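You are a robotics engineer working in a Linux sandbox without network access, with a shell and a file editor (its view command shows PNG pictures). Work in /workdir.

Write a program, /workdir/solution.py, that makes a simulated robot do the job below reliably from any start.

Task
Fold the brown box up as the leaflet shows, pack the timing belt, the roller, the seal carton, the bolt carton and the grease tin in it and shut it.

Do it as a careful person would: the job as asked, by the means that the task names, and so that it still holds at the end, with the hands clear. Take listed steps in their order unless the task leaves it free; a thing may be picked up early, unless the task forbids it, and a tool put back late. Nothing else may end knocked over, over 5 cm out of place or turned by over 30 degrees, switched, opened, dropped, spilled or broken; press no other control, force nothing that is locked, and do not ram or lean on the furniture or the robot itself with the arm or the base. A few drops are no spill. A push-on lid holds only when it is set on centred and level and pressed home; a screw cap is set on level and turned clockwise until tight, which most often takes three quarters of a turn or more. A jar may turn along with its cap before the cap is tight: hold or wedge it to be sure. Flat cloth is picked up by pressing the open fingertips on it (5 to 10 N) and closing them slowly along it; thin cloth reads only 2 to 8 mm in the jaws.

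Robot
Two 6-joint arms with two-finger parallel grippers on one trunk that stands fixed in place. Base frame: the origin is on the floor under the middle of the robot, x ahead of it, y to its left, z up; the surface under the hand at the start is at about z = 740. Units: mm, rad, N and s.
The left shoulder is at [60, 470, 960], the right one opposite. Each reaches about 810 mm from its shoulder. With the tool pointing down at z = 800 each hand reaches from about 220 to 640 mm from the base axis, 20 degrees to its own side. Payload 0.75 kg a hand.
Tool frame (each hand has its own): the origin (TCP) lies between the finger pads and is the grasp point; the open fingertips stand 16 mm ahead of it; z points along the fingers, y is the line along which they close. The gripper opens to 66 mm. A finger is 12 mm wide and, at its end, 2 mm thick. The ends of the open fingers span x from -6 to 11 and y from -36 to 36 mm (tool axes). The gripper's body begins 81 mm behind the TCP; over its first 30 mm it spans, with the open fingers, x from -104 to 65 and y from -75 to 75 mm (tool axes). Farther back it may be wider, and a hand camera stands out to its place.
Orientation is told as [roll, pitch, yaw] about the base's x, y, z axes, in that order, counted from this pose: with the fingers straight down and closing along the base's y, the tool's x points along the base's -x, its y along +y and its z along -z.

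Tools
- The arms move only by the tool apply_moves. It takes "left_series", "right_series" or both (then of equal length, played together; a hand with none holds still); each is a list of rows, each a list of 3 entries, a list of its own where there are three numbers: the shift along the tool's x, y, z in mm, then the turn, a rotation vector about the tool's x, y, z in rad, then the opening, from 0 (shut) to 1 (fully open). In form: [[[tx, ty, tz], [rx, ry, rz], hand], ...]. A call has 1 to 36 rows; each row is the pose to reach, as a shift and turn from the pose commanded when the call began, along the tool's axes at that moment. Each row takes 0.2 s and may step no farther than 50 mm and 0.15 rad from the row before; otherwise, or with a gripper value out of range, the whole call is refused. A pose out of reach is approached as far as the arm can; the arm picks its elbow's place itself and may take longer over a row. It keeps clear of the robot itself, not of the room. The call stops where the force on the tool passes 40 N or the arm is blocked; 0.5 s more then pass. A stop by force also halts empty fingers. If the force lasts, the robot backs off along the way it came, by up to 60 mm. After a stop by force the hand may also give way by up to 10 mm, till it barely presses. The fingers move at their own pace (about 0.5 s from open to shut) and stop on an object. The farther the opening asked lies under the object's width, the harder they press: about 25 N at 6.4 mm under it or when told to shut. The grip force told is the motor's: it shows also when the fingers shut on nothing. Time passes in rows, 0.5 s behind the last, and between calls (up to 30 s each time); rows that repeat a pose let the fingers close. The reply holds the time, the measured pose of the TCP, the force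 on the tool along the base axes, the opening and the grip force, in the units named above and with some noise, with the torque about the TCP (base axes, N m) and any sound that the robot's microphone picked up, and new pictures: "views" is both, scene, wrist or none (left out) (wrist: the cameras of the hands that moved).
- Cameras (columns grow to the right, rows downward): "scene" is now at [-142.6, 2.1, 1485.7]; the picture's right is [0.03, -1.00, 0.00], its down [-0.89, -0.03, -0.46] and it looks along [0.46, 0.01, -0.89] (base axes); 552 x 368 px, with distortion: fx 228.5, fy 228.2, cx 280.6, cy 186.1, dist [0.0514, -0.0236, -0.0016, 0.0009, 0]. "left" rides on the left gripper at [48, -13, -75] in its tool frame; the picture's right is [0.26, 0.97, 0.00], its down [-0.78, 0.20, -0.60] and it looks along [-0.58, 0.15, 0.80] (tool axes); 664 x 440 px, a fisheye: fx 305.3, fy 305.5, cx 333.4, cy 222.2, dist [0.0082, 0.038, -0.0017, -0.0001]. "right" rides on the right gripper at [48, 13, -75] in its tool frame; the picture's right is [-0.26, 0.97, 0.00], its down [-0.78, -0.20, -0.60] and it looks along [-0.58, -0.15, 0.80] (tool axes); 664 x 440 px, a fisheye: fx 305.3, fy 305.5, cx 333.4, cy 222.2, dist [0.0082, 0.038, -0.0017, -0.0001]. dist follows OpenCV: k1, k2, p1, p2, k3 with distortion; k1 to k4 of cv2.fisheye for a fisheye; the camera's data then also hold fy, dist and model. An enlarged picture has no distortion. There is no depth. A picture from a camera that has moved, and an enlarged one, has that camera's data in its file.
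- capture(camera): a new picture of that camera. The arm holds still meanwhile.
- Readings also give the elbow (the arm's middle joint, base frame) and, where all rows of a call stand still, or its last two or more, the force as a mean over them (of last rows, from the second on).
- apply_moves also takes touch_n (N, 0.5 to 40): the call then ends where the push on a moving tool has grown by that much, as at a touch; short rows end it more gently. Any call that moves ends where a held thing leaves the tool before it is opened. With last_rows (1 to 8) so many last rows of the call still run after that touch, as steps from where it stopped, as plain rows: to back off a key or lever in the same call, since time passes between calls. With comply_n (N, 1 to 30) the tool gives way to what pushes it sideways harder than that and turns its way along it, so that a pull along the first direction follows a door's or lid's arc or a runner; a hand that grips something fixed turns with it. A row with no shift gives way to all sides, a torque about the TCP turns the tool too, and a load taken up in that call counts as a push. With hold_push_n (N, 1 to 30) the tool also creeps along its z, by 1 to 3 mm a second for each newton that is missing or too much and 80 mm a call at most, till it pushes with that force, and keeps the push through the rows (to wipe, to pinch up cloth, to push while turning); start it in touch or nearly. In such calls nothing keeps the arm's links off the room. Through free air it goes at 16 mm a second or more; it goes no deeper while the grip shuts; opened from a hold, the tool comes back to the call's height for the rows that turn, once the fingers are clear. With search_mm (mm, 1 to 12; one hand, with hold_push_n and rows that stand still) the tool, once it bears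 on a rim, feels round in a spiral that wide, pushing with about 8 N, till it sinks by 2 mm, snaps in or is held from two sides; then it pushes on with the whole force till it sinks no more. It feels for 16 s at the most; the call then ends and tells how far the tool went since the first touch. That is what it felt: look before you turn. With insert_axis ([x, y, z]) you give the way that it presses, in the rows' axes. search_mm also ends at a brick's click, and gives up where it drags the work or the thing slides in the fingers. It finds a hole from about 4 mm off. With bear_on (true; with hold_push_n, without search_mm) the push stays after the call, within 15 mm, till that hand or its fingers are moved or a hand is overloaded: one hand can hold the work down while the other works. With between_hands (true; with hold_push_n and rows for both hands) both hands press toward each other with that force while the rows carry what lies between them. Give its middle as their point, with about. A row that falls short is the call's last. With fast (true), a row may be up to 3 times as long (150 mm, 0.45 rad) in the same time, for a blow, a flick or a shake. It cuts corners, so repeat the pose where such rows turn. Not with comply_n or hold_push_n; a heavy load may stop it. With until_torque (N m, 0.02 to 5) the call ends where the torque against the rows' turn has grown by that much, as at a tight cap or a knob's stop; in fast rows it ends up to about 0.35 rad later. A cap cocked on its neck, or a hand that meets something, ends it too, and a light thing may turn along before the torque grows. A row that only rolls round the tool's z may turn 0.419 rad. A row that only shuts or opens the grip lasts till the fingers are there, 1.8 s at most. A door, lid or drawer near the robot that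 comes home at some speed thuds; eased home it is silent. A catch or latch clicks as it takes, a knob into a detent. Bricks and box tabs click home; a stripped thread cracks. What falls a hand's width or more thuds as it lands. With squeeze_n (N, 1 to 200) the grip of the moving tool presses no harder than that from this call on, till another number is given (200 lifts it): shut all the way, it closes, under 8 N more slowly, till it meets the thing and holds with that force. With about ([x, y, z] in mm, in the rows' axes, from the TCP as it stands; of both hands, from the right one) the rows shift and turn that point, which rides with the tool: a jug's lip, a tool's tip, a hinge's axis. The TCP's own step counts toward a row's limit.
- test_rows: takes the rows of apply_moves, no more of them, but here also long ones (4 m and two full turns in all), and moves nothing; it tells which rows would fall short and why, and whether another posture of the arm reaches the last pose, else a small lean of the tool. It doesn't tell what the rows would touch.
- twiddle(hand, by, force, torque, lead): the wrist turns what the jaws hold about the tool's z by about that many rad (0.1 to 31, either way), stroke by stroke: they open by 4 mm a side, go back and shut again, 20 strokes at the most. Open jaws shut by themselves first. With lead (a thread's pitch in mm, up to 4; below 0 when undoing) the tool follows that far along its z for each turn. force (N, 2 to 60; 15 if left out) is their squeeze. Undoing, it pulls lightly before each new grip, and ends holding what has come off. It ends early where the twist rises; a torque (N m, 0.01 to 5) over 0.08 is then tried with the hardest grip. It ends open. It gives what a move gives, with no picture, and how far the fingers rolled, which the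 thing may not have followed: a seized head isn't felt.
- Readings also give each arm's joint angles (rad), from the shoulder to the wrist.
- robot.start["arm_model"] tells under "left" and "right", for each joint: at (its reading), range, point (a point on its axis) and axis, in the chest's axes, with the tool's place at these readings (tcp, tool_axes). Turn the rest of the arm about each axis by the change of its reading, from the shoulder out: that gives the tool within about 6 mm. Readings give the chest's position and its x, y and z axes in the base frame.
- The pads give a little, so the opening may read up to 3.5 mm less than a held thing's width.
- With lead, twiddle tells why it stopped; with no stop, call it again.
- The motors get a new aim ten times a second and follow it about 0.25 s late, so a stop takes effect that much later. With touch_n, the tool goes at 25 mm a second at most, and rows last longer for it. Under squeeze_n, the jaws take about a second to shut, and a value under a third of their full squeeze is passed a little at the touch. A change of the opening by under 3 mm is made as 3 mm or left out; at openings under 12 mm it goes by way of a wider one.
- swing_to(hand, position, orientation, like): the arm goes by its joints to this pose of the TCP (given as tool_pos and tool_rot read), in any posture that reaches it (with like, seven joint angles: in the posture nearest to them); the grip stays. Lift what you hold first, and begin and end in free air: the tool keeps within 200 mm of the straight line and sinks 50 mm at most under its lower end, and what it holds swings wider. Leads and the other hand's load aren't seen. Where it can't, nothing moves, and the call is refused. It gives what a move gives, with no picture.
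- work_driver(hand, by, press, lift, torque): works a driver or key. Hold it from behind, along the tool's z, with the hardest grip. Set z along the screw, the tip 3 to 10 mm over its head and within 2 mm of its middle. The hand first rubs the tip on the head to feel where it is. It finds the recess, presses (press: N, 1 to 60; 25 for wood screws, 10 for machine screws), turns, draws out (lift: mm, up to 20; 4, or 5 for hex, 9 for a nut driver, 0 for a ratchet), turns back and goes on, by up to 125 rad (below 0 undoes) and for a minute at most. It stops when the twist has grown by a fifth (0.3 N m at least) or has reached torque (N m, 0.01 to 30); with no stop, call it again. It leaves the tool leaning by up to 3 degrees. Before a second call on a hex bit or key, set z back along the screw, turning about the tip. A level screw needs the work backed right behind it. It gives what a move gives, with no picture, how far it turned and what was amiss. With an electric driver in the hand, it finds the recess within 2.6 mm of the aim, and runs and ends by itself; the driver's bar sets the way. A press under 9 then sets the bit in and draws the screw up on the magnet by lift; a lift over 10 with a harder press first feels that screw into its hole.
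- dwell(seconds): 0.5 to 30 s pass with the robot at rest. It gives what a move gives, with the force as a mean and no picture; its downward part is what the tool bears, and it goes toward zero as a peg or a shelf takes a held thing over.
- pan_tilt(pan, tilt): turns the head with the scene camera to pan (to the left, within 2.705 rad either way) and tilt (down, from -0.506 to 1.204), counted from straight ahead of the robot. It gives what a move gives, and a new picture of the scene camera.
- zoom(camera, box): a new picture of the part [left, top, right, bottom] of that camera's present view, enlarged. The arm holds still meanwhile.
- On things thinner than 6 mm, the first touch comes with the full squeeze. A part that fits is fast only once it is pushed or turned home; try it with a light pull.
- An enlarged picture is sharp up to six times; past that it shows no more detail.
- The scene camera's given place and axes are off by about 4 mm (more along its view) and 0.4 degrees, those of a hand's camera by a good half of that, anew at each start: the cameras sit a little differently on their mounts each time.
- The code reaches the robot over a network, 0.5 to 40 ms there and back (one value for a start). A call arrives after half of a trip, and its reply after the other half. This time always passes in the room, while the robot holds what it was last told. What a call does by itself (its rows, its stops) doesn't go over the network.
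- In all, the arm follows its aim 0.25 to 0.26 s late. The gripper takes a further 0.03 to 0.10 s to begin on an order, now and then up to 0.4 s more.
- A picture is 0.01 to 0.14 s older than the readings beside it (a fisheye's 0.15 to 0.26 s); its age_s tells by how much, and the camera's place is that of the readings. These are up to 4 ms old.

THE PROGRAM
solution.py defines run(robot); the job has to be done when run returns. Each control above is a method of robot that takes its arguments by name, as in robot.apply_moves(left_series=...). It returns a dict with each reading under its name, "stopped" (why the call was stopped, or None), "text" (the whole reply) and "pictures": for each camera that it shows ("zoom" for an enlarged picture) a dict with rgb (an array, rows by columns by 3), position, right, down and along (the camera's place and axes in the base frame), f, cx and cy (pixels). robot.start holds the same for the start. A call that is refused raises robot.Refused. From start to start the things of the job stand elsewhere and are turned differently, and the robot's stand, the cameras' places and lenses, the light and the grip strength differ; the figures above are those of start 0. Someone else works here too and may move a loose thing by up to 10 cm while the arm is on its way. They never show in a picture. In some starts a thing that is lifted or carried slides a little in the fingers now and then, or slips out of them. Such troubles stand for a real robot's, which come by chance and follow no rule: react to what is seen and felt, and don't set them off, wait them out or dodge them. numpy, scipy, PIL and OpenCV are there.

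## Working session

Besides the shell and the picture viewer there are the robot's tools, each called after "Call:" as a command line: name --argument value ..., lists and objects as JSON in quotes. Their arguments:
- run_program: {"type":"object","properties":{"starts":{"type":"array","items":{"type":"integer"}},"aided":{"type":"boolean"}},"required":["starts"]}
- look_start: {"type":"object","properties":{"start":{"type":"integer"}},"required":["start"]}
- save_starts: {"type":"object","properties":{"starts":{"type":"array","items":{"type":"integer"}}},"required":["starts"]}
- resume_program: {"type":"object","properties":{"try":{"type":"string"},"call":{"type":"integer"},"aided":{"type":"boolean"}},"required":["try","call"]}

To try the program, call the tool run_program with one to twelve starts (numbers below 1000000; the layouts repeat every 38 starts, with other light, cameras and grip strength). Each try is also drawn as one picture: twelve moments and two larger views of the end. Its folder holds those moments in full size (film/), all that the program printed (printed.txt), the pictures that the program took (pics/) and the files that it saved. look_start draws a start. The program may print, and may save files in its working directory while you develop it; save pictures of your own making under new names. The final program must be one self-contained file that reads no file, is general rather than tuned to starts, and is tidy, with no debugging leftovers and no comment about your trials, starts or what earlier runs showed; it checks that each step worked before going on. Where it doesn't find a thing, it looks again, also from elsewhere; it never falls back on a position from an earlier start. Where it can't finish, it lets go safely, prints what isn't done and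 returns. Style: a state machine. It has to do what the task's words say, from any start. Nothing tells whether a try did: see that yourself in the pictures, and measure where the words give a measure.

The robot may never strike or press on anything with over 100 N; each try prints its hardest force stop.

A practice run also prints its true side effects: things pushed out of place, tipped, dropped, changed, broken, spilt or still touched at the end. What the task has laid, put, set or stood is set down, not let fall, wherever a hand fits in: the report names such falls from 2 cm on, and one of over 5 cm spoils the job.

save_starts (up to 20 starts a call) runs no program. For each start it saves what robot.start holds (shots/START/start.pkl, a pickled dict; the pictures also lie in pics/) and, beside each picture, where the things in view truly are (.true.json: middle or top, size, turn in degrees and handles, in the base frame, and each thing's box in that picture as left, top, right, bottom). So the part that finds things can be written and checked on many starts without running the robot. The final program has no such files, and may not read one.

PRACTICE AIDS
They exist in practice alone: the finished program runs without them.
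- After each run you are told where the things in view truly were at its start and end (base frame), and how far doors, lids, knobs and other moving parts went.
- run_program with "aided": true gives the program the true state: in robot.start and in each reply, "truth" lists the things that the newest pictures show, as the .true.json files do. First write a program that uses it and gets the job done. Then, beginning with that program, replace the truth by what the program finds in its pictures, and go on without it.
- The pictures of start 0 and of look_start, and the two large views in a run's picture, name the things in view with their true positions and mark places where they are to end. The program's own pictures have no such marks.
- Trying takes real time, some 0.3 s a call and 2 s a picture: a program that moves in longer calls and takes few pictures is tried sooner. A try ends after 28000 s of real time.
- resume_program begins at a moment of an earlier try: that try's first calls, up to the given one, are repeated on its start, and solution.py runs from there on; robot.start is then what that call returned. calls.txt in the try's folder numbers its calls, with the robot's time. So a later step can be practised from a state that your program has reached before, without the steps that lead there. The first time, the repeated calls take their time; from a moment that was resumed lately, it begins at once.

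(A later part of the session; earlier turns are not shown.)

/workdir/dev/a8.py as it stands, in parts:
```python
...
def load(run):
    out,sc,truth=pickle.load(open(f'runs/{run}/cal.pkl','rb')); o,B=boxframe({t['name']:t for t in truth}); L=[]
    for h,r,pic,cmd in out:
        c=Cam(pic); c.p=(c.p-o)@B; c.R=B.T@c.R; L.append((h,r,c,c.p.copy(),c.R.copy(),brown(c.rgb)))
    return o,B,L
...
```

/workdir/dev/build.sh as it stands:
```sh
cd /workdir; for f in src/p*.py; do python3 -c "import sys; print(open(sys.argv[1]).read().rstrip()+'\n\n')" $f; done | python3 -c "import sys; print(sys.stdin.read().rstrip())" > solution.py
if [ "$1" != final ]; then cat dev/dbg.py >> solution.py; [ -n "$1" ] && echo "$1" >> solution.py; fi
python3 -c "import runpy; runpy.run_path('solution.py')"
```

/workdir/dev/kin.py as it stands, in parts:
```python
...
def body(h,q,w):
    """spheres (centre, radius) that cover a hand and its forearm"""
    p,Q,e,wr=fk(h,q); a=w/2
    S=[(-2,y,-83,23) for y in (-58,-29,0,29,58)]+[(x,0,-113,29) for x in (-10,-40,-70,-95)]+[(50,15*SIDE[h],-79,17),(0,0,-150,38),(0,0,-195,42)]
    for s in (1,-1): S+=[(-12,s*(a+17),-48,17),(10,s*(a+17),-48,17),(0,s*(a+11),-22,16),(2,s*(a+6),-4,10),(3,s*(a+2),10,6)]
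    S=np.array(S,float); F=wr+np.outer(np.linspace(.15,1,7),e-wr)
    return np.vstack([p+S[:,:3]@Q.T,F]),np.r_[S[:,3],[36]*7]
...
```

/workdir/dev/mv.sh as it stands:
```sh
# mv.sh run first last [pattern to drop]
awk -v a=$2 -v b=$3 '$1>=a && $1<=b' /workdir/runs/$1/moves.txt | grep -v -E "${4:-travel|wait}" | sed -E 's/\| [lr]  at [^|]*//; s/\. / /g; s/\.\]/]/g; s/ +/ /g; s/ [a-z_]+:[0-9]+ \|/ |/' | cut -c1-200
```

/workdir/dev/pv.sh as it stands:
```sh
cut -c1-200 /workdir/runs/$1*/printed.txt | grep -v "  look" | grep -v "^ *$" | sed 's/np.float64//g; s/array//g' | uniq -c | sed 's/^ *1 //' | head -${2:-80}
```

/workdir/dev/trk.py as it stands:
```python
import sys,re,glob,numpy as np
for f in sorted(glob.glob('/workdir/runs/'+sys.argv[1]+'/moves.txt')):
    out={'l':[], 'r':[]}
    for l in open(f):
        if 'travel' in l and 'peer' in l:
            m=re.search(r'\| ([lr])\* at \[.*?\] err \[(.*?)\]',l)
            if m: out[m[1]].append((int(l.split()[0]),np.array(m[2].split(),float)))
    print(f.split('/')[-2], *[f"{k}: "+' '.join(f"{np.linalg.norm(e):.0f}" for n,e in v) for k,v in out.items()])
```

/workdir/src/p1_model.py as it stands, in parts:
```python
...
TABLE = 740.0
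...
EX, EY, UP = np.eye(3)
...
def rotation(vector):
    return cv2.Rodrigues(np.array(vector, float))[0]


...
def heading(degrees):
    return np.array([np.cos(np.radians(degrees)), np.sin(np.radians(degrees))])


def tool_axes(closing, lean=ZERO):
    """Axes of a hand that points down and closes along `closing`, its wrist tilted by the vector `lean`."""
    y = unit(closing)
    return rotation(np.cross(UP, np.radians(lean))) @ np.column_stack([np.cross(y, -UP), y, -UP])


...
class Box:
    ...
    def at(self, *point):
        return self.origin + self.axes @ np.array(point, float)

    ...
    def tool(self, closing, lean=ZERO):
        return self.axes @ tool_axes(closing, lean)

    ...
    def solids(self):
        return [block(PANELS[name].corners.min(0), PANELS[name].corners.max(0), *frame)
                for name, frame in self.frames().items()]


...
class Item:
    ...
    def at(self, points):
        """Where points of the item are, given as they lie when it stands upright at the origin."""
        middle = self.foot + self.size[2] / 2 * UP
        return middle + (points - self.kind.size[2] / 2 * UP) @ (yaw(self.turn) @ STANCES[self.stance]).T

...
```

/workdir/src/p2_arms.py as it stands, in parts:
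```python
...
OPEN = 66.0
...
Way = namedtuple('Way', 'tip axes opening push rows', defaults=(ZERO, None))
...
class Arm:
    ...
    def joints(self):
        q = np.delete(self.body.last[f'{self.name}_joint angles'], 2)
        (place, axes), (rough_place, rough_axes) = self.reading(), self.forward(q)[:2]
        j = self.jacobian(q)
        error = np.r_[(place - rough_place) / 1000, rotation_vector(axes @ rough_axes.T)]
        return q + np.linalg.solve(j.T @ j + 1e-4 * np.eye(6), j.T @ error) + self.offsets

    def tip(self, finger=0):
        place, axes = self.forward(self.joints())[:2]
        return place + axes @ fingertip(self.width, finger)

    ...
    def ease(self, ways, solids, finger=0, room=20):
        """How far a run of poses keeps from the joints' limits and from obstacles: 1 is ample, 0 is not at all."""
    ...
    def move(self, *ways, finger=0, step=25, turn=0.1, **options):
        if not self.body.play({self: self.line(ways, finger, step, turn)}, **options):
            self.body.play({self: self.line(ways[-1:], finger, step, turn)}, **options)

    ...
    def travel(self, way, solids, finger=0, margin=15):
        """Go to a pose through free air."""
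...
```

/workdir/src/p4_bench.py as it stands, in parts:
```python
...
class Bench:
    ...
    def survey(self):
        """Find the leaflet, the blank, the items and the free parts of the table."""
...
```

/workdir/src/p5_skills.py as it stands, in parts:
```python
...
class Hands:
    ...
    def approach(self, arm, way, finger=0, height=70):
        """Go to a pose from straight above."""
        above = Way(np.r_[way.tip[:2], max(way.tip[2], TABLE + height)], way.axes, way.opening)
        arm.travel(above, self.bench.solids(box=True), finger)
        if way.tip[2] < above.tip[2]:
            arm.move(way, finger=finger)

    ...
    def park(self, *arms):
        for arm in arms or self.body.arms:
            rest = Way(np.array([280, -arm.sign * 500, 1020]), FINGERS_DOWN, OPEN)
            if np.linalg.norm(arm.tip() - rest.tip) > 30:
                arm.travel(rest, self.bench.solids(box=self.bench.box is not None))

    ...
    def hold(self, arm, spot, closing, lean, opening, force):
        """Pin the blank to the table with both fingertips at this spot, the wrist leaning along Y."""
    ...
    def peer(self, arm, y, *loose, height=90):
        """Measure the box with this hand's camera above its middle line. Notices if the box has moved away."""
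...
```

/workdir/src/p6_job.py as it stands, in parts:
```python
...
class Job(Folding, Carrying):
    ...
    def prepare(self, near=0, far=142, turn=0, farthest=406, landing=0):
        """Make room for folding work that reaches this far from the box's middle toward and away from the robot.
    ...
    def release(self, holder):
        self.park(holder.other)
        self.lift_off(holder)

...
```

Call:
resume_program --try "136_start40" --call 166 --aided true

```text
start 40: the program ran to its end; ended at 557 s after 117 calls; force stops 0; side effects: none; picture: runs/137_start40/film.png
truly, at the start (base frame, mm): brown box middle [449.0, -161.0, 741.0], turned 22.0 degrees; timing belt middle [586.0, -441.0, 753.0], turned 124.0 degrees; brown box inside top [449.0, -160.0, 743.0], turned 22.0 degrees; roller middle [352.0, -389.0, 753.0], turned 175.0 degrees; seal carton middle [553.0, 197.0, 751.0], turned -159.0 degrees; bolt carton middle [350.0, 249.0, 752.0], turned -121.0 degrees; grease tin middle [645.0, 351.0, 752.0], turned 112.0 degrees; brown box left side middle [333.0, -208.0, 741.0], turned to 0.0 degrees (shut 90.0, open 0.0); brown box left back ear middle [290.0, -101.0, 741.0], turned to 0.0 degrees (shut 90.0, open 0.0); brown box left front ear middle [377.0, -317.0, 741.0], turned to -0.0 degrees (shut 90.0, open 0.0); brown box back wall middle [406.0, -54.0, 741.0], turned to -0.0 degrees (shut 90.0, open 0.0); brown box front wall middle [492.0, -269.0, 741.0], turned to -0.0 degrees (shut 90.0, open 0.0); brown box wall top middle [503.0, -294.0, 741.0], turned to -0.0 degrees (shut 90.0, open 0.0); brown box inner wall middle [513.0, -319.0, 741.0], turned to 0.0 degrees (shut 90.0, open 0.0); brown box left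 lid wing middle [257.0, 9.0, 741.0], turned to 0.0 degrees (shut 90.0, open 0.0); brown box lid flap middle [326.0, 147.0, 741.0], turned to 0.0 degrees (shut 90.0, open 0.0)
truly, at the end (base frame, mm): brown box middle [404.0, -58.0, 741.0], turned 0.0 degrees; timing belt middle [586.0, -441.0, 753.0], turned 124.0 degrees; brown box inside top [404.0, -56.0, 743.0], turned 0.0 degrees; roller middle [352.0, -389.0, 753.0], turned 175.0 degrees; seal carton middle [461.0, 392.0, 751.0], turned 0.0 degrees; bolt carton middle [359.0, 371.0, 752.0], turned 0.0 degrees; grease tin middle [645.0, 351.0, 752.0], turned 112.0 degrees; brown box right side middle [505.0, -57.0, 766.0], turned to 91.2 degrees (shut 90.0, open 0.0); brown box left side middle [299.0, -59.0, 765.0], turned to 82.0 degrees (shut 90.0, open 0.0); brown box front wall middle [405.0, -174.0, 742.0], turned to 0.2 degrees (shut 90.0, open 0.0); brown box left back ear middle [325.0, 31.0, 769.0], turned to 87.5 degrees (shut 90.0, open 0.0); brown box wall top middle [405.0, -201.0, 742.0], turned to -0.0 degrees (shut 90.0, open 0.0); brown box right front ear middle [525.0, -168.0, 766.0], turned to -40.3 degrees (shut 90.0, open 0.0); brown box back wall middle [403.0, 58.0, 742.0], turned to 0.1 degrees (shut 90.0, open 0.0); brown box left front ear middle [283.0, -171.0, 763.0], turned to -35.7 degrees (shut 90.0, open 0.0); brown box inner wall middle [405.0, -228.0, 742.0], turned to -0.0 degrees (shut 90.0, open 0.0)
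truly, parts that move: brown box left side turns from 90 (shut) to 0 (open) degrees: 0 at the start, 0 to 158.4 on the way, 82 at the end; brown box left back ear turns from 90 (shut) to 0 (open) degrees: 0 at the start, -69.4 to 155.1 on the way, 87.5 at the end; brown box left front ear turns from 90 (shut) to 0 (open) degrees: -0 at the start, -69.5 to 0.4 on the way, -35.7 at the end; brown box back wall turns from 90 (shut) to 0 (open) degrees: -0 at the start, -0 to 0.4 on the way, 0.1 at the end; brown box front wall turns from 90 (shut) to 0 (open) degrees: -0 at the start, -0 to 0.6 on the way, 0.2 at the end; brown box wall top turns from 90 (shut) to 0 (open) degrees: -0 at the start, -0.1 to -0 on the way, -0 at the end; brown box inner wall turns from 90 (shut) to 0 (open) degrees: 0 at the start, 0 to 0 on the way, -0 at the end; brown box left lid wing turns from 90 (shut) to 0 (open) degrees: 0 at the start, 0 to 0.3 on the way, 0.3 at the end
```

```bash
cd /workdir && sh dev/pv.sh 137_start40 60 | cut -c1-220; python3 dev/trk.py '137_*'; sh dev/mv.sh 137_start40 20 50 NOTHING | cut -c1-170
```

```text
restored /workdir/runs/136_start40/st_312.7_284.pkl 312.7
== raise the near side @call 167 t=313
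  drag[176] [437. -60.   0.]
== fold the near back ear in @call 231 t=439
  drag[241] [399. -60.   0.]
  drag[252] [399. -60.   0.]
== fold the near front ear in @call 283 t=557
Not done: fold the near front ear in, fold the far back ear in, fold the far front ear in, bend the inner wall, lock the front wall, raise the far wing, raise the near wing, raise the flap, slide the 
final fs=91 ffe=-40 ns=82 nfe=-36 nbe=88
137_start40 l: 1 2 r: 4 2 1 2
```

```bash
cd /workdir && cat > dev/x40.py <<'EOF'
def EXP(job):
    job.prepare(near=211, landing=168)
    job.hold(job.left, (0, 55), EX, 40, OPEN, 26)
    r = job.right
    job.peer(r, -80)
    r.adrift = True; job.peer(r, -100)
    for shift, spin in (((9, -6, 3), (0.02, -0.03, 0.04)), ((-12, 6, -3), (0.0, 0.05, -0.1))):
        r.sent = r.sent[0] + shift, r.sent[1] @ rotation(spin)
        job.peer(r, -80)
        r.adrift = True
        job.peer(r, -120)
        print(job.body.last['text'][:300])
    job.approach(r, Way(job.bench.box.at(0, -80, 60), job.bench.box.tool(EY, -40 * EY), 20))
    r.adrift = True; job.peer(r, -120)
    job.release(job.left)
    job.left.adrift = True
    job.park()
    job.left.adrift = True
    job.peer(job.left, 100)
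    job.park()
EOF
sh dev/build.sh "MAX_FAIL=9;RUN='136';exec(open('/workdir/dev/x40.py').read())"
```

```text
(no output)
```

Call:
resume_program --try "136_start40" --call 166 --aided true

```text
start 40: the program ran to its end; ended at 418 s after 52 calls; force stops 0; side effects: none; picture: runs/138_start40/film.png
truly, at the start (base frame, mm): brown box middle [449.0, -161.0, 741.0], turned 22.0 degrees; timing belt middle [586.0, -441.0, 753.0], turned 124.0 degrees; brown box inside top [449.0, -160.0, 743.0], turned 22.0 degrees; roller middle [352.0, -389.0, 753.0], turned 175.0 degrees; seal carton middle [553.0, 197.0, 751.0], turned -159.0 degrees; bolt carton middle [350.0, 249.0, 752.0], turned -121.0 degrees; grease tin middle [645.0, 351.0, 752.0], turned 112.0 degrees; brown box left side middle [333.0, -208.0, 741.0], turned to 0.0 degrees (shut 90.0, open 0.0); brown box left back ear middle [290.0, -101.0, 741.0], turned to 0.0 degrees (shut 90.0, open 0.0); brown box left front ear middle [377.0, -317.0, 741.0], turned to -0.0 degrees (shut 90.0, open 0.0); brown box back wall middle [406.0, -54.0, 741.0], turned to -0.0 degrees (shut 90.0, open 0.0); brown box front wall middle [492.0, -269.0, 741.0], turned to -0.0 degrees (shut 90.0, open 0.0); brown box wall top middle [503.0, -294.0, 741.0], turned to -0.0 degrees (shut 90.0, open 0.0); brown box inner wall middle [513.0, -319.0, 741.0], turned to 0.0 degrees (shut 90.0, open 0.0); brown box left lid wing middle [257.0, 9.0, 741.0], turned to 0.0 degrees (shut 90.0, open 0.0); brown box lid flap middle [326.0, 147.0, 741.0], turned to 0.0 degrees (shut 90.0, open 0.0)
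truly, at the end (base frame, mm): brown box middle [444.0, -63.0, 741.0], turned 0.0 degrees; timing belt middle [586.0, -441.0, 753.0], turned 124.0 degrees; brown box inside top [444.0, -61.0, 743.0], turned 0.0 degrees; roller middle [352.0, -389.0, 753.0], turned 175.0 degrees; seal carton middle [461.0, 392.0, 751.0], turned 0.0 degrees; bolt carton middle [359.0, 371.0, 752.0], turned 0.0 degrees; grease tin middle [645.0, 351.0, 752.0], turned 112.0 degrees; vice jaw middle [283.0, -830.0, 950.0], slid to -0.0 (shut 0.0, open 80.0); vice screw bar middle [208.0, -830.0, 926.0], turned to -0.0 degrees (shut 0.0, open 200.0); brown box lid flap middle [444.0, 269.0, 742.0], turned to 0.3 degrees (shut 90.0, open 0.0); scrap tray middle [525.0, 660.0, 753.0], turned -90.0 degrees; brown box inner wall middle [445.0, -233.0, 742.0], turned to -0.0 degrees (shut 90.0, open 0.0); brown box left front ear middle [319.0, -181.0, 742.0], turned to 0.4 degrees (shut 90.0, open 0.0); brown box wall top middle [445.0, -206.0, 742.0], turned to -0.1 degrees (shut 90.0, open 0.0); brown box left lid wing middle [328.0, 166.0, 742.0], turned to 0.3 degrees (shut 90.0, open 0.0)
truly, parts that move: brown box left side turns from 90 (shut) to 0 (open) degrees: 0 at the start, 0 to 0.3 on the way, 0.3 at the end; brown box left back ear turns from 90 (shut) to 0 (open) degrees: 0 at the start, 0 to 0.3 on the way, 0.3 at the end; brown box left front ear turns from 90 (shut) to 0 (open) degrees: -0 at the start, -0 to 0.4 on the way, 0.4 at the end; brown box back wall turns from 90 (shut) to 0 (open) degrees: -0 at the start, -0 to 0.3 on the way, 0 at the end; brown box front wall turns from 90 (shut) to 0 (open) degrees: -0 at the start, -0 to 0.3 on the way, 0.2 at the end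; brown box wall top turns from 90 (shut) to 0 (open) degrees: -0 at the start, -0.1 to -0 on the way, -0.1 at the end; brown box inner wall turns from 90 (shut) to 0 (open) degrees: 0 at the start, 0 to 0 on the way, -0 at the end; brown box left lid wing turns from 90 (shut) to 0 (open) degrees: 0 at the start, 0 to 0.3 on the way, 0.3 at the end
```

```bash
cd /workdir && sh dev/pv.sh 138_start40 60 | cut -c1-220; cut -c1-250 runs/138_start40/moves.txt | tail -32 | sed -E 's/ +/ /g; s/#.*//'
```

```text
restored /workdir/runs/136_start40/st_312.7_284.pkl 312.7
  drag[175] [437. -60.   0.]
  anchor[186] right err [-1.1  2.   0.7] -> [-0.7  1.3 -4.2] other [-2.3 -2.7 -0.5] -> [-2.3 -2.7 -0.5] F [-3.  4. 25.] -> [-4.  4. 24.] w 65.5 dt 0.9 _anchor:2278 travel:535 peer:1228
  anchor[193] right err [-13.2   2.  -12.6] -> [-2.3 -3.  -9.4] other [-2.2 -2.8 -0.5] -> [-2.2 -2.8 -0.5] F [-3.  4. 25.] -> [-3.  4. 24.] w 65.5 dt 0.9 _anchor:2278 travel:535 peer:1228
clock: 376.1
left_tool_pos: [443.0, 2.7, 762.0]
left_tool_rot: [-0.028, -0.715, -1.54]
left_ft_force: [-2.8, 4.7, 23.7]
left_mean force: [-3.1, 3.59, 24.26]
left_ft_torque: [0.0, 0.06, -0.12]
left_grip_width: 65.1
left_grasp_force: 0.0
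left_joint angles: [0.719, 0.911, 0.0, 1.319, 0.977, 0.644, -1.5
  anchor[200] right err [10.7 -8.  -5.4] -> [-3.1 -3.3 -7.8] other [-2.2 -2.8 -0.5] -> [-2.2 -2.8 -0.5] F [-3.  4. 24.] -> [-2.  4. 26.] w 65.5 dt 0.9 _anchor:2278 travel:535 peer:1228
clock: 382.2
left_tool_pos: [443.1, 2.6, 762.0]
left_tool_rot: [-0.028, -0.715, -1.54]
left_ft_force: [-2.3, 3.5, 24.6]
left_mean force: [-2.41, 3.66, 23.97]
left_ft_torque: [-0.03, 0.08, -0.11]
left_grip_width: 65.1
left_grasp_force: 0.1
left_joint angles: [0.719, 0.911, 0.0, 1.319, 0.977, 0.642, -
  anchor[206] right err [-3.6 -4.8 -9.3] -> [ -3.8  -5.4 -10.4] other [-2.1 -2.9 -0.5] -> [-2.1 -2.9 -0.5] F [-3.  4. 23.] -> [-2.  3. 23.] w 20.0 dt 0.8 _anchor:2278 travel:535 peer:1228
  anchor[212] left err [-2.8 -1.5 -2.6] -> [-2.8 -1.  -2.9] other [-3.9 -1.8 -2. ] -> [-4.  -1.8 -2.1] F [ 2. -0.  1.] -> [ 2. -0.  1.] w 65.5 dt 0.8 _anchor:2278 travel:535 park:1193
  anchor[214] left err [-1.9 -1.8 -0.2] -> [-2.3 -0.8 -0.3] other [-4.5 -2.  -2.3] -> [-4.6 -2.  -2.3] F [ 3. -1.  0.] -> [ 2. -0.  1.] w 65.5 dt 0.7 _anchor:2278 travel:535 peer:1228
final 
172 approach:1181 drag:1247 bring:1958 | l* at [386. 168. 14.] err [-3.4 -2.9 1.7] push [0. 0. 0.] F [-0. 0. 1.] w 65.5/66 g 0 
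173 drag:1248 bring:1958 prepare:1970 | l* at [386. 168. 4.] err [-6. -0.1 -0.8] push [ 0. 0. -12.] F [-5. 3. 21.] w 64.8/66 g 0 | r* at [382. -92. 4.] err [-3. 0.5 0.3] push [ 0. 0. -12.] F [-5. -6. 18.] w 64.8/66 g 0 
174 drag:1270 bring:1958 prepare:1970 | l* at [437. 175. 3.] err [-0.4 -1.2 0.1] push [ 8. -0. -15.] F [-9. 0. 16.] w 65.5/66 g 0 | r* at [437. -85. 4.] err [ 2.7 -0.9 0.3] push [ 5. 1. -10.] F [-7. -4. 10.] w 65.1/66 g 0 
175 drag:1276 bring:1958 prepare:1970 | l* at [437. 174. 73.] err [-1.2 -2.2 -1.7] push [0. 0. 0.] F [ 1. 1. -2.] w 65.5/66 g 0 | r* at [440. -86. 75.] err [ 1. -0.2 -2.4] push [0. 0. 0.] F [ 0. 1. -2.] w 65.5/66 g 0 
176 travel:541 park:1193 bring:1944 | l* at [280. 500. 280.] err [-1.2 0.7 -0.4] push [0. 0. 0.] F [ 3. -0. 0.] w 65.5/66 g 0 
177 travel:541 park:1193 bring:1944 | r* at [ 280. -500. 280.] err [-1. 0.4 1. ] push [0. 0. 0.] F [2. 0. 0.] w 65.5/66 g 0 
179 travel:541 approach:1179 hold:1211 | l* at [440. -6. 70.] err [-3.2 -2.4 0.4] push [0. 0. 0.] F [-3. 1. 1.] w 65.5/66 g 0 
180 approach:1181 hold:1211 EXP:3 | l* at [440. -6. 17.] err [-3.1 -2.3 -0.5] push [0. 0. 0.] F [-4. 3. 2.] w 65.5/66 g 0 
181 bear:560 hold:1212 EXP:3 | l* at [440. -6. 7.] err [-2.4 -2.6 -0.5] push [ 0. 0. -16.] F [-8. 7. 20.] w 65.1/66 g 0 
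182 bear:562 hold:1212 EXP:3 | l* at [440. -6. 7.] err [-2.3 -2.6 -0.5] push [ 0. 0. -21.] F [-3. 5. 24.] w 65.1/66 g 0 
183 travel:541 peer:1228 EXP:5 | l at [440. -6. 7.] err [-2.3 -2.7 -0.5] push [ 0. 0. -21.] F [-3. 4. 25.] w 65.1/66 g 0 | r* at [ 438. -141. 90.] err [-1.3 1.8 0.7] push [0. 0. 0.] F [-3. -2. 0.] w 65.5/66 g 0 
185 wait:544 wrist:1038 look:1135 | l at [440. -6. 7.] err [-2.3 -2.7 -0.5] push [ 0. 0. -21.] F [-3. 4. 24.] w 65.1/66 g 0 | r* at [ 438. -141. 90.] err [-1.1 2. 0.7] push [0. 0. 0.] F [-2. -3. 1.] w 65.5/66 g 0 
187 travel:541 peer:1228 EXP:6 | l at [440. -6. 7.] err [-2.2 -2.7 -0.5] push [ 0. 0. -21.] F [-3. 3. 25.] w 65.1/66 g 0 | r* at [ 440. -163. 90.] err [-1.9 -3.4 -6.8] push [0. 0. 0.] F [-3. -2. 0.] w 65.5/66 g 0 
189 wait:544 wrist:1038 look:1135 | l at [440. -6. 7.] err [-2.2 -2.7 -0.5] push [ 0. 0. -21.] F [-3. 4. 24.] w 65.1/66 g 0 | r* at [ 440. -163. 90.] err [-1.9 -3.4 -6.8] push [0. 0. 0.] F [-2. -2. 1.] w 65.5/66 g 0 
190 travel:541 peer:1228 EXP:9 | l at [440. -6. 7.] err [-2.2 -2.7 -0.5] push [ 0. 0. -21.] F [-3. 4. 25.] w 65.1/66 g 0 | r* at [ 440. -143. 90.] err [-13.2 2. -12.7] push [0. 0. 0.] F [ 5. 3. -1.] w 65.5/66 g 0 
192 wait:544 wrist:1038 look:1135 | l at [440. -6. 7.] err [-2.2 -2.8 -0.5] push [ 0. 0. -21.] F [-3. 4. 24.] w 65.1/66 g 0 | r* at [ 440. -143. 90.] err [-13.2 2. -12.6] push [0. 0. 0.] F [ 4. 3. -2.] w 65.5/66 g 0 
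194 travel:541 peer:1228 EXP:11 | l at [440. -6. 7.] err [-2.2 -2.8 -0.5] push [ 0. 0. -21.] F [-3. 4. 24.] w 65.1/66 g 0 | r* at [ 440. -183. 90.] err [-2.4 -1.7 -7. ] push [0. 0. 0.] F [-3. -3. 1.] w 65.5/66 g 0 
196 wait:544 wrist:1038 look:1135 | l at [440. -6. 7.] err [-2.2 -2.8 -0.5] push [ 0. 0. -21.] F [-3. 5. 24.] w 65.1/66 g 0 | r* at [ 440. -183. 90.] err [-2.3 -1.6 -7. ] push [0. 0. 0.] F [-3. -2. 1.] w 65.5/66 g 0 
197 travel:541 peer:1228 EXP:9 | l at [440. -6. 7.] err [-2.2 -2.8 -0.5] push [ 0. 0. -21.] F [-2. 4. 24.] w 65.1/66 g 0 | r* at [ 440. -143. 90.] err [10.7 -8. -5.5] push [0. 0. 0.] F [ 4. 2. -2.] w 65.5/66 g 0 
199 wait:544 wrist:1038 look:1135 | l at [440. -6. 7.] err [-2.2 -2.8 -0.5] push [ 0. 0. -21.] F [-2. 4. 24.] w 65.1/66 g 0 | r* at [ 440. -143. 90.] err [10.7 -8. -5.4] push [0. 0. 0.] F [ 4. 3. -1.] w 65.5/66 g 0 
201 travel:541 peer:1228 EXP:11 | l at [440. -6. 7.] err [-2.2 -2.9 -0.5] push [ 0. 0. -21.] F [-3. 4. 24.] w 65.1/66 g 0 | r* at [ 440. -183. 90.] err [-4.1 -1.7 -7.1] push [0. 0. 0.] F [-2. -3. 1.] w 65.5/66 g 0 
203 wait:544 wrist:1038 look:1135 | l at [440. -6. 7.] err [-2.1 -2.9 -0.5] push [ 0. 0. -21.] F [-2. 4. 25.] w 65.1/66 g 0 | r* at [ 440. -183. 90.] err [-3.9 -1.7 -7.1] push [0. 0. 0.] F [-2. -2. 0.] w 65.5/66 g 0 
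204 travel:541 approach:1179 EXP:13 | l at [440. -6. 7.] err [-2.1 -2.9 -0.5] push [ 0. 0. -21.] F [-1. 3. 24.] w 65.1/66 g 0 | r* at [ 440. -143. 70.] err [-3. -3.6 -9.2] push [0. 0. 0.] F [ 3. 2. -2.] w 20.0/20 g 0 
205 approach:1181 EXP:13 | l at [440. -6. 7.] err [-2.1 -2.9 -0.5] push [ 0. 0. -21.] F [-3. 4. 23.] w 65.1/66 g 0 | r* at [ 440. -143. 60.] err [-3.6 -4.8 -9.3] push [0. 0. 0.] F [ 0. -1. 1.] w 20.0/20 g 0 
207 travel:541 peer:1228 EXP:14 | l at [440. -6. 7.] err [-2. -2.9 -0.5] push [ 0. 0. -21.] F [-2. 3. 24.] w 65.1/66 g 0 | r* at [ 440. -183. 90.] err [-3. -2.6 -8. ] push [0. 0. 0.] F [ 1. -0. -2.] w 65.9/66 g 0 
209 wait:544 wrist:1038 look:1135 | l at [440. -6. 7.] err [-2. -3. -0.5] push [ 0. 0. -21.] F [-2. 3. 25.] w 65.1/66 g 0 | r* at [ 440. -183. 90.] err [-2.7 -2.5 -7.5] push [0. 0. 0.] F [ 1. 1. -2.] w 65.9/66 g 0 
210 travel:541 park:1193 release:1974 | l at [440. -6. 7.] err [-2. -3. -0.5] push [ 0. 0. -21.] F [-1. 4. 24.] w 65.1/66 g 0 | r* at [ 280. -500. 280.] err [-3.5 -1.8 -1.8] push [0. 0. 0.] F [ 3. -1. 1.] w 65.9/66 g 0 
211 lift_off:1186 release:1975 EXP:15 | l* at [438. -9. 80.] err [-2.8 -1.5 -2.6] push [0. 0. 0.] F [ 0. -1. -3.] w 65.5/66 g 0 
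213 travel:541 park:1193 EXP:17 | l* at [280. 500. 280.] err [-1.9 -1.8 -0.2] push [0. 0. 0.] F [ 2. -1. 0.] w 65.5/66 g 0 
215 travel:541 peer:1228 EXP:19 | l* at [442. 37. 90.] err [ -5.9 2.6 -10.6] push [0. 0. 0.] F [-4. 3. 1.] w 65.5/66 g 0 
217 wait:544 wrist:1038 look:1135 | l* at [442. 37. 90.] err [ -5.8 2.5 -10.6] push [0. 0. 0.] F [-3. 3. 1.] w 65.5/66 g 0 
218 travel:541 park:1193 EXP:20 | l* at [280. 500. 280.] err [-1.9 -1. -1.1] push [0. 0. 0.] F [ 4. -0. 1.] w 65.5/66 g 0 
```

```bash
cd /workdir && python3 - <<'EOF'
import pickle,glob,numpy as np
np.set_printoptions(precision=3,suppress=True,linewidth=200)
for f in sorted(glob.glob('shots/*/start.pkl'),key=lambda f:int(f.split('/')[1])):
    s=pickle.load(open(f,'rb'))
    out=[]
    for n,sg in (('left',-1),('right',1)):
        p=np.array(s[n+'_tool_pos']); r=np.array(s[n+'_tool_rot']); d=p[:2]-(60,-sg*470); d/=np.linalg.norm(d)
        out+= [p, r, round(r[:2]@(-d[1],d[0]),4), round(r[:2]@d,4)]
    print(f.split('/')[1],*out)
EOF
```

```text
0 [ 323.8  141.7 1001.2] [ 0.012  0.009 -0.002] 0.015 0.0005 [ 366.3 -199.7  974.8] [-0.01   0.011  0.002] 0.0149 -0.0002
1 [398.3 119.1 967.5] [ 0.012  0.014 -0.004] 0.0184 -0.0018 [ 357.1 -214.8 1046.6] [-0.007  0.01   0.004] 0.0121 0.0012
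2 [346.8  62.4 991.9] [ 0.014  0.007 -0.003] 0.0155 0.0023 [ 305.7 -177.2 1066.7] [-0.01   0.007  0.004] 0.0122 -0.0011
3 [ 325.3  137.  1047.3] [ 0.01   0.011 -0.004] 0.0147 -0.0024 [ 322.7 -143.  1031.6] [-0.012  0.011  0.003] 0.0162 0.0011
4 [ 364.4  203.  1047.3] [ 0.01   0.012 -0.002] 0.0156 -0.0004 [ 336.9 -101.   974.6] [-0.011  0.01   0.003] 0.0148 0.0014
5 [ 323.1  142.5 1013.5] [ 0.012  0.01  -0.003] 0.0156 -0.0003 [ 370.8 -190.5 1007.3] [-0.012  0.01   0.004] 0.0155 -0.0022
6 [371.  189.9 965.8] [ 0.011  0.012 -0.004] 0.0163 0.0001 [ 284.8  -45.4 1072.9] [-0.017  0.007  0.005] 0.0183 -0.0018
7 [ 331.6  120.2 1050.8] [ 0.012  0.011 -0.003] 0.0162 -0.0013 [ 388.9 -148.7  967.8] [-0.012  0.01   0.005] 0.0155 -0.0016
8 [ 360.5  209.8 1034.4] [ 0.009  0.012 -0.002] 0.015 -0.0011 [343.4 -75.  982.1] [-0.012  0.012  0.003] 0.0167 0.0028
9 [379.3 172.3 990.9] [ 0.008  0.012 -0.004] 0.0142 -0.0023 [ 389.3 -147.9  966.4] [-0.01   0.009  0.004] 0.0134 -0.0009
10 [362.6 666.3 956. ] [-0.014  0.025  0.002] 0.0286 0.0019 [ 350.2 -227.1 1061.8] [-0.008  0.012  0.002] 0.0143 0.0016
11 [ 324.2  140.1 1039.7] [ 0.014  0.009 -0.004] 0.0166 0.0017 [ 338.7  -97.9 1028.4] [-0.015  0.011  0.005] 0.0186 -0.0002
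12 [ 400.2  259.9 1017.7] [ 0.007  0.012 -0.001] 0.0139 -0.0003 [ 334.1 -113.  1037.3] [-0.012  0.011  0.005] 0.0162 0.0014
13 [ 328.3  131.4 1016.5] [ 0.012  0.009 -0.003] 0.015 0.0004 [ 279.2  -71.2 1040.5] [-0.014  0.005  0.004] 0.0147 -0.0024
14 [ 335.4  110.3 1017.7] [ 0.014  0.009 -0.003] 0.0166 0.0014 [ 434.8 -254.5  969.7] [-0.01   0.012  0.002] 0.0154 -0.0027
15 [ 320.3  148.8 1020.1] [ 0.01   0.01  -0.004] 0.0141 -0.0015 [ 317.2 -155.2 1054.1] [-0.012  0.009  0.003] 0.015 -0.0006
16 [ 379.2  271.6 1038.7] [ 0.007  0.012 -0.001] 0.0139 -0.0004 [ 280.8  -66.  1070.3] [-0.012  0.007  0.005] 0.0139 0.0004
17 [472.9 329.1 987.6] [ 0.004  0.016 -0.004] 0.0164 -0.0014 [343.3 -76.6 990.4] [-0.016  0.011  0.005] 0.0194 -0.0004
18 [ 342.5   81.9 1029.4] [ 0.012  0.011 -0.003] 0.0162 -0.0018 [ 348.9 -281.3  979.8] [-0.009  0.012  0.003] 0.015 -0.001
19 [337.3 102.2 976. ] [ 0.012  0.009 -0.003] 0.015 0.0 [ 383.9 -161.3  978.7] [-0.012  0.01   0.007] 0.0155 -0.0018
20 [ 334.6  112.3 1020.8] [ 0.012  0.009 -0.004] 0.015 0.0002 [ 381.9 -166.2  979.9] [-0.01   0.012  0.003] 0.0156 0.001
21 [325.6 137.1 998.7] [ 0.014  0.009 -0.004] 0.0166 0.0017 [ 364.8 -202.  1044.9] [-0.01   0.012  0.002] 0.0156 0.0004
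22 [ 392.9  243.6 1004.8] [ 0.007  0.014 -0.001] 0.0155 -0.0021 [ 275.3  -85.8 1066.7] [-0.014  0.007  0.007] 0.0156 -0.0007
23 [ 388.5  304.3 1012.8] [ 0.007  0.014 -0.002] 0.0157 -0.0001 [ 281.9  -62.1 1064.2] [-0.014  0.007  0.005] 0.0156 -0.0005
24 [336.9 104.2 994.2] [ 0.014  0.01  -0.003] 0.0172 0.0005 [ 380.  -170.5  984.2] [-0.011  0.012  0.004] 0.0163 0.0002
25 [351.5  18.9 964.9] [ 0.014  0.009 -0.005] 0.0166 0.0 [ 351.2 -331.1 1017.7] [-0.005  0.013  0.002] 0.0139 0.0011
38 [ 339.1   97.9 1005.2] [ 0.014  0.008 -0.003] 0.016 0.002 [ 314.1 -162.4 1064.3] [-0.012  0.009  0.002] 0.015 -0.0007
39 [ 325.1  137.7 1049.1] [ 0.012  0.012 -0.004] 0.0169 -0.0019 [ 262.8 -117.7 1069.2] [-0.012  0.01   0.005] 0.0154 0.0027
40 [ 279.4   73.5 1058.7] [ 0.016  0.007 -0.003] 0.0174 0.0016 [ 375.7 -180.6 1003.2] [-0.011  0.01   0.004] 0.0148 -0.0014
41 [ 319.6  150.  1034. ] [ 0.01   0.01  -0.002] 0.0141 -0.0015 [ 280.8  -65.6 1049.3] [-0.012  0.007  0.005] 0.0139 0.0004
42 [411.9 198.7 973. ] [ 0.009  0.012 -0.003] 0.015 -0.0002 [ 330.9 -120.6 1046.2] [-0.011  0.01   0.002] 0.0148 0.0012
43 [ 270.6  101.4 1067.1] [ 0.014  0.009 -0.003] 0.0166 -0.0009 [ 367.2 -197.7  993.6] [-0.012  0.01   0.004] 0.0154 -0.0023
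44 [ 365.4  280.4 1008.5] [ 0.009  0.014 -0.002] 0.0166 0.0003 [ 398.6 -119.1  965.5] [-0.014  0.012  0.005] 0.0184 -0.0011
45 [ 329.6  124.7 1034.7] [ 0.011  0.011 -0.004] 0.0154 -0.0019 [ 314.8 -159.  1037.8] [-0.01   0.01   0.005] 0.0141 0.0014
46 [ 440.5  326.6 1029. ] [ 0.006  0.014 -0.002] 0.0152 0.0007 [ 278.7  -72.1 1053. ] [-0.01   0.009  0.004] 0.0131 0.0031
47 [ 312.7  163.8 1072.8] [ 0.01   0.01  -0.002] 0.0141 -0.0013 [ 338.3  -99.3 1026.7] [-0.01   0.009  0.005] 0.0134 0.0012
48 [ 339.7   94.4 1041.4] [ 0.016  0.01  -0.003] 0.0188 0.0015 [ 311.9 -165.2 1073.7] [-0.012  0.011  0.004] 0.0163 0.0008
49 [ 320.2  149.4 1066.9] [ 0.012  0.008 -0.004] 0.0144 0.0014 [ 322.7 -142.  1000. ] [-0.012  0.011  0.005] 0.0162 0.0011
50 [ 290.6  750.3 1055.9] [-0.021  0.021  0.004] 0.0296 0.0029 [ 334.4 -111.4 1026.7] [-0.012  0.01   0.005] 0.0156 0.0006
51 [385.9 157.6 972. ] [ 0.012  0.013 -0.004] 0.0177 -0.0003 [ 331.2 -120.6  985.3] [-0.014  0.009  0.004] 0.0166 -0.0015
52 [ 342.2  699.5 1060.5] [-0.017  0.021  0.002] 0.027 0.0001 [ 314.6 -160.5 1049.3] [-0.012  0.009  0.004] 0.015 -0.0007
53 [ 370.2  192.5 1030.6] [ 0.011  0.012 -0.002] 0.0163 0.0002 [ 329.6 -124.8  996.1] [-0.014  0.009  0.003] 0.0166 -0.0015
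54 [ 426.8  284.4 1026.7] [0.007 0.012 0.   ] 0.0139 0.0008 [ 277.6  -79.3 1062.8] [-0.014  0.007  0.007] 0.0156 -0.0007
55 [ 373.5  184.9 1006.3] [ 0.009  0.012 -0.003] 0.0149 -0.0014 [342.7 -80.1 996. ] [-0.014  0.009  0.004] 0.0166 -0.0009
56 [ 278.3   74.3 1053. ] [ 0.014  0.011 -0.004] 0.0176 -0.0029 [ 346.2 -233.4 1058.5] [-0.009  0.012  0.002] 0.015 0.0007
57 [ 327.1  132.8 1032.7] [ 0.012  0.011 -0.003] 0.0162 -0.0012 [ 312.3 -165.3 1057.4] [-0.011  0.009  0.006] 0.0142 -0.0001
58 [ 279.6   71.7 1063.7] [ 0.014  0.007 -0.002] 0.0156 0.0006 [ 353.8 -222.4 1059.3] [-0.009  0.01   0.002] 0.0134 -0.0004
59 [ 342.    86.6 1013.4] [ 0.016  0.01  -0.003] 0.0188 0.0014 [ 361.  -208.9 1028.5] [-0.009  0.01   0.005] 0.0135 -0.0002
60 [ 335.   249.  1019.5] [0.009 0.012 0.   ] 0.015 -0.0005 [ 276.7  -81.2 1066.9] [-0.014  0.009  0.007] 0.0166 0.001
61 [ 274.   761.5 1023.8] [-0.016  0.014  0.002] 0.0212 0.0018 [ 279.9  -68.7 1056.8] [-0.012  0.005  0.005] 0.0129 -0.0014
62 [336.5 104.5 987.2] [ 0.014  0.01  -0.003] 0.0172 0.0005 [ 389.  -148.9  965.4] [-0.01   0.01   0.003] 0.0141 -0.0002
63 [345.5  66.8 995.2] [ 0.014  0.009 -0.004] 0.0166 0.0007 [ 422.8 -377.7 1029.4] [-0.003  0.014  0.001] 0.0143 0.0005
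76 [ 275.5   87.4 1053.2] [ 0.014  0.007 -0.003] 0.0156 0.0008 [ 384.1 -161.8  969.9] [-0.013  0.011  0.005] 0.0169 -0.0018
77 [ 270.2  101.8 1057.3] [ 0.014  0.01  -0.004] 0.0171 -0.0017 [ 376.  -178.3  999.7] [-0.009  0.014  0.004] 0.0164 0.0029
78 [ 279.4   72.6 1049. ] [ 0.015  0.007 -0.004] 0.0165 0.0011 [ 351.4 -225.8 1062.5] [-0.009  0.011  0.003] 0.0142 0.0002
79 [ 266.   112.8 1065.1] [ 0.01   0.007 -0.002] 0.0122 -0.0011 [ 338.  -100.5 1009.2] [-0.012  0.01   0.003] 0.0156 0.0008
80 [365.7 200.1 981.5] [ 0.01   0.012 -0.004] 0.0156 -0.0004 [ 264.3 -115.4 1066.4] [-0.013  0.009  0.   ] 0.0158 0.0013
81 [ 326.3  135.1 1013.4] [ 0.011  0.011 -0.005] 0.0155 -0.0018 [ 380.5 -169.4  977.8] [-0.012  0.01   0.004] 0.0155 -0.0019
82 [ 334.5  250.7 1068.3] [ 0.009  0.012 -0.002] 0.015 -0.0005 [342.3 -83.2 980.8] [-0.016  0.011  0.004] 0.0194 -0.0005
83 [369.3 193.  981.5] [ 0.009  0.014 -0.002] 0.0164 -0.0026 [ 319.6 -149.  1010.7] [-0.012  0.01   0.004] 0.0156 0.0002
84 [ 317.   155.2 1025.2] [ 0.01   0.01  -0.004] 0.0141 -0.0014 [282.6 -51.3 944.7] [-0.014  0.01   0.003] 0.0171 0.0023
85 [ 331.5  119.8 1046.3] [ 0.012  0.011 -0.003] 0.0162 -0.0013 [ 388.6 -150.4  969.5] [-0.012  0.01   0.004] 0.0155 -0.0016
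86 [347.9  51.9 965.8] [ 0.016  0.01  -0.005] 0.0188 0.0008 [ 404.3 -232.6  982.3] [-0.009  0.014  0.003] 0.0166 0.0005
87 [377.6 177.4 969.7] [ 0.012  0.01  -0.002] 0.0155 0.002 [ 340.7  -91.1 1009.4] [-0.016  0.009  0.005] 0.0182 -0.0023
88 [289.2 748.6 970.6] [-0.021  0.019  0.001] 0.0283 0.0013 [345.6 -65.6 988.5] [-0.014  0.01   0.005] 0.0172 0.0001
89 [ 259.9  127.3 1071.2] [ 0.012  0.007 -0.001] 0.0139 -0.0 [341.9 -83.8 976.3] [-0.014  0.009  0.005] 0.0166 -0.001
90 [ 340.5   92.5 1031.5] [ 0.016  0.009 -0.002] 0.0182 0.0023 [ 368.1 -196.  1015. ] [-0.009  0.01   0.005] 0.0135 -0.0001
91 [ 312.2  165.4 1051.1] [ 0.011  0.011 -0.002] 0.0155 -0.0015 [ 393.  -137.1  972.5] [-0.012  0.011  0.004] 0.0163 -0.0007
92 [ 336.2  247.7 1016.7] [ 0.009  0.01  -0.001] 0.0134 0.0007 [ 337.9  -99.6 1012.8] [-0.012  0.009  0.007] 0.015 -0.0
93 [477.8 330.9 967.1] [ 0.002  0.016 -0.002] 0.0158 -0.0032 [ 334.3 -111.   984.5] [-0.014  0.009  0.005] 0.0166 -0.0013
94 [ 276.6   81.6 1057.8] [ 0.014  0.01  -0.004] 0.0171 -0.0019 [ 340.2 -242.4 1066.7] [-0.011  0.012  0.004] 0.0162 -0.001
95 [326.8 133.3 988.8] [ 0.012  0.009 -0.004] 0.015 0.0004 [ 379.3 -172.5  966.4] [-0.01   0.011  0.005] 0.0149 0.0002
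96 [334.6 111.9 980.8] [ 0.014  0.009 -0.002] 0.0166 0.0014 [ 363.1 -205.9 1042.5] [-0.009  0.01   0.007] 0.0135 -0.0002
97 [ 330.1  126.1 1002.2] [ 0.014  0.008 -0.002] 0.016 0.0024 [ 406.6 -201.7  972.8] [-0.009  0.012  0.005] 0.015 0.0002
98 [ 376.3  261.4 1072. ] [ 0.009  0.016 -0.002] 0.0183 -0.0013 [343.6 -76.1 989.1] [-0.014  0.011  0.005] 0.0178 0.0007
99 [ 377.7  260.2 1062.2] [ 0.008  0.012 -0.002] 0.0144 0.0001 [ 279.7  -69.5 1066.8] [-0.016  0.009  0.006] 0.0184 0.0002
100 [336.6 105.1 997.2] [ 0.014  0.01  -0.003] 0.0172 0.0005 [ 381.5 -167.9  977.9] [-0.011  0.01   0.003] 0.0148 -0.0012
101 [ 343.4   78.7 1018.4] [ 0.014  0.01  -0.002] 0.0172 0.0001 [ 348.9 -228.9 1032.7] [-0.009  0.01   0.   ] 0.0134 -0.0005
114 [ 269.5  105.2 1065.8] [ 0.014  0.007 -0.004] 0.0156 0.0009 [ 380.7 -170.4  992.7] [-0.01   0.011  0.004] 0.0149 0.0002
115 [335.5 108.  999.9] [ 0.014  0.013 -0.001] 0.019 -0.0019 [ 326.  -132.7 1000.8] [-0.01   0.011  0.004] 0.0147 0.0024
116 [ 279.4   71.4 1066.3] [ 0.014  0.007 -0.004] 0.0156 0.0006 [ 444.1 -301.9  984.4] [-0.005  0.014  0.003] 0.0148 0.001
117 [ 370.9  191.4 1022.9] [ 0.009  0.012 -0.002] 0.0149 -0.0013 [ 339.   -95.8 1000.4] [-0.014  0.01   0.002] 0.0172 -0.0004
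118 [405.2 256.6 996.7] [ 0.009  0.014 -0.002] 0.0166 0.0003 [ 378.3 -173.3  972. ] [-0.009  0.012  0.   ] 0.0149 0.0016
119 [384.6 161.4 980.2] [ 0.012  0.012 -0.003] 0.017 0.0004 [ 328.5 -128.7  997.8] [-0.012  0.009  0.004] 0.015 -0.0003
120 [350.5 226.6 981.4] [ 0.009  0.012 -0.001] 0.015 -0.0008 [ 272.5  -95.  1074.7] [-0.012  0.007  0.007] 0.0139 0.0002
121 [326.  134.5 999.7] [ 0.011  0.011 -0.002] 0.0155 -0.0018 [ 332.1 -117.7  984.2] [-0.014  0.01   0.005] 0.0172 -0.0006
```

```bash
cd /workdir && cat > dev/x41.py <<'EOF'
def EXP(job):
    job.survey()
    bench = job.bench; data = []
    for exact in (0, 1):
        for arm, span in (job.right, (-220, 60)), (job.left, (-20, 300)):
            arm.adrift = bool(exact)
            random = np.random.default_rng(3); solids = bench.solids(box=True); n = 0
            for x, y, z, turn, way_of_lean, lean in random.uniform((280, span[0], 70, -50, -25, 0), (540, span[1], 110, 140, 115, 40), (300, 6)):
                axes = tool_axes(np.r_[heading(90 + arm.sign * turn), 0], -lean * np.r_[heading(arm.sign * way_of_lean), 0])
                way = Way(np.array([x, y, TABLE + z]), axes, OPEN)
                if n < 14 and arm.ease([way], solids, room=30) > 0.8:
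                    n += 1
                    arm.travel(way, solids, margin=25)
                    data.append((exact, arm.name, 0, arm.row.joints, arm.joints() - arm.row.joints, arm.tip() - way.tip))
                    low = way._replace(tip=way.tip - 35 * UP)
                    arm.move(low)
                    data.append((exact, arm.name, 1, arm.row.joints, arm.joints() - arm.row.joints, arm.tip() - low.tip))
            job.park(arm)
    _pk.dump(data, open('trk.pkl', 'wb'))
EOF
sh dev/build.sh "MAX_FAIL=9;exec(open('/workdir/dev/x41.py').read())"
```

```text
(no output)
```

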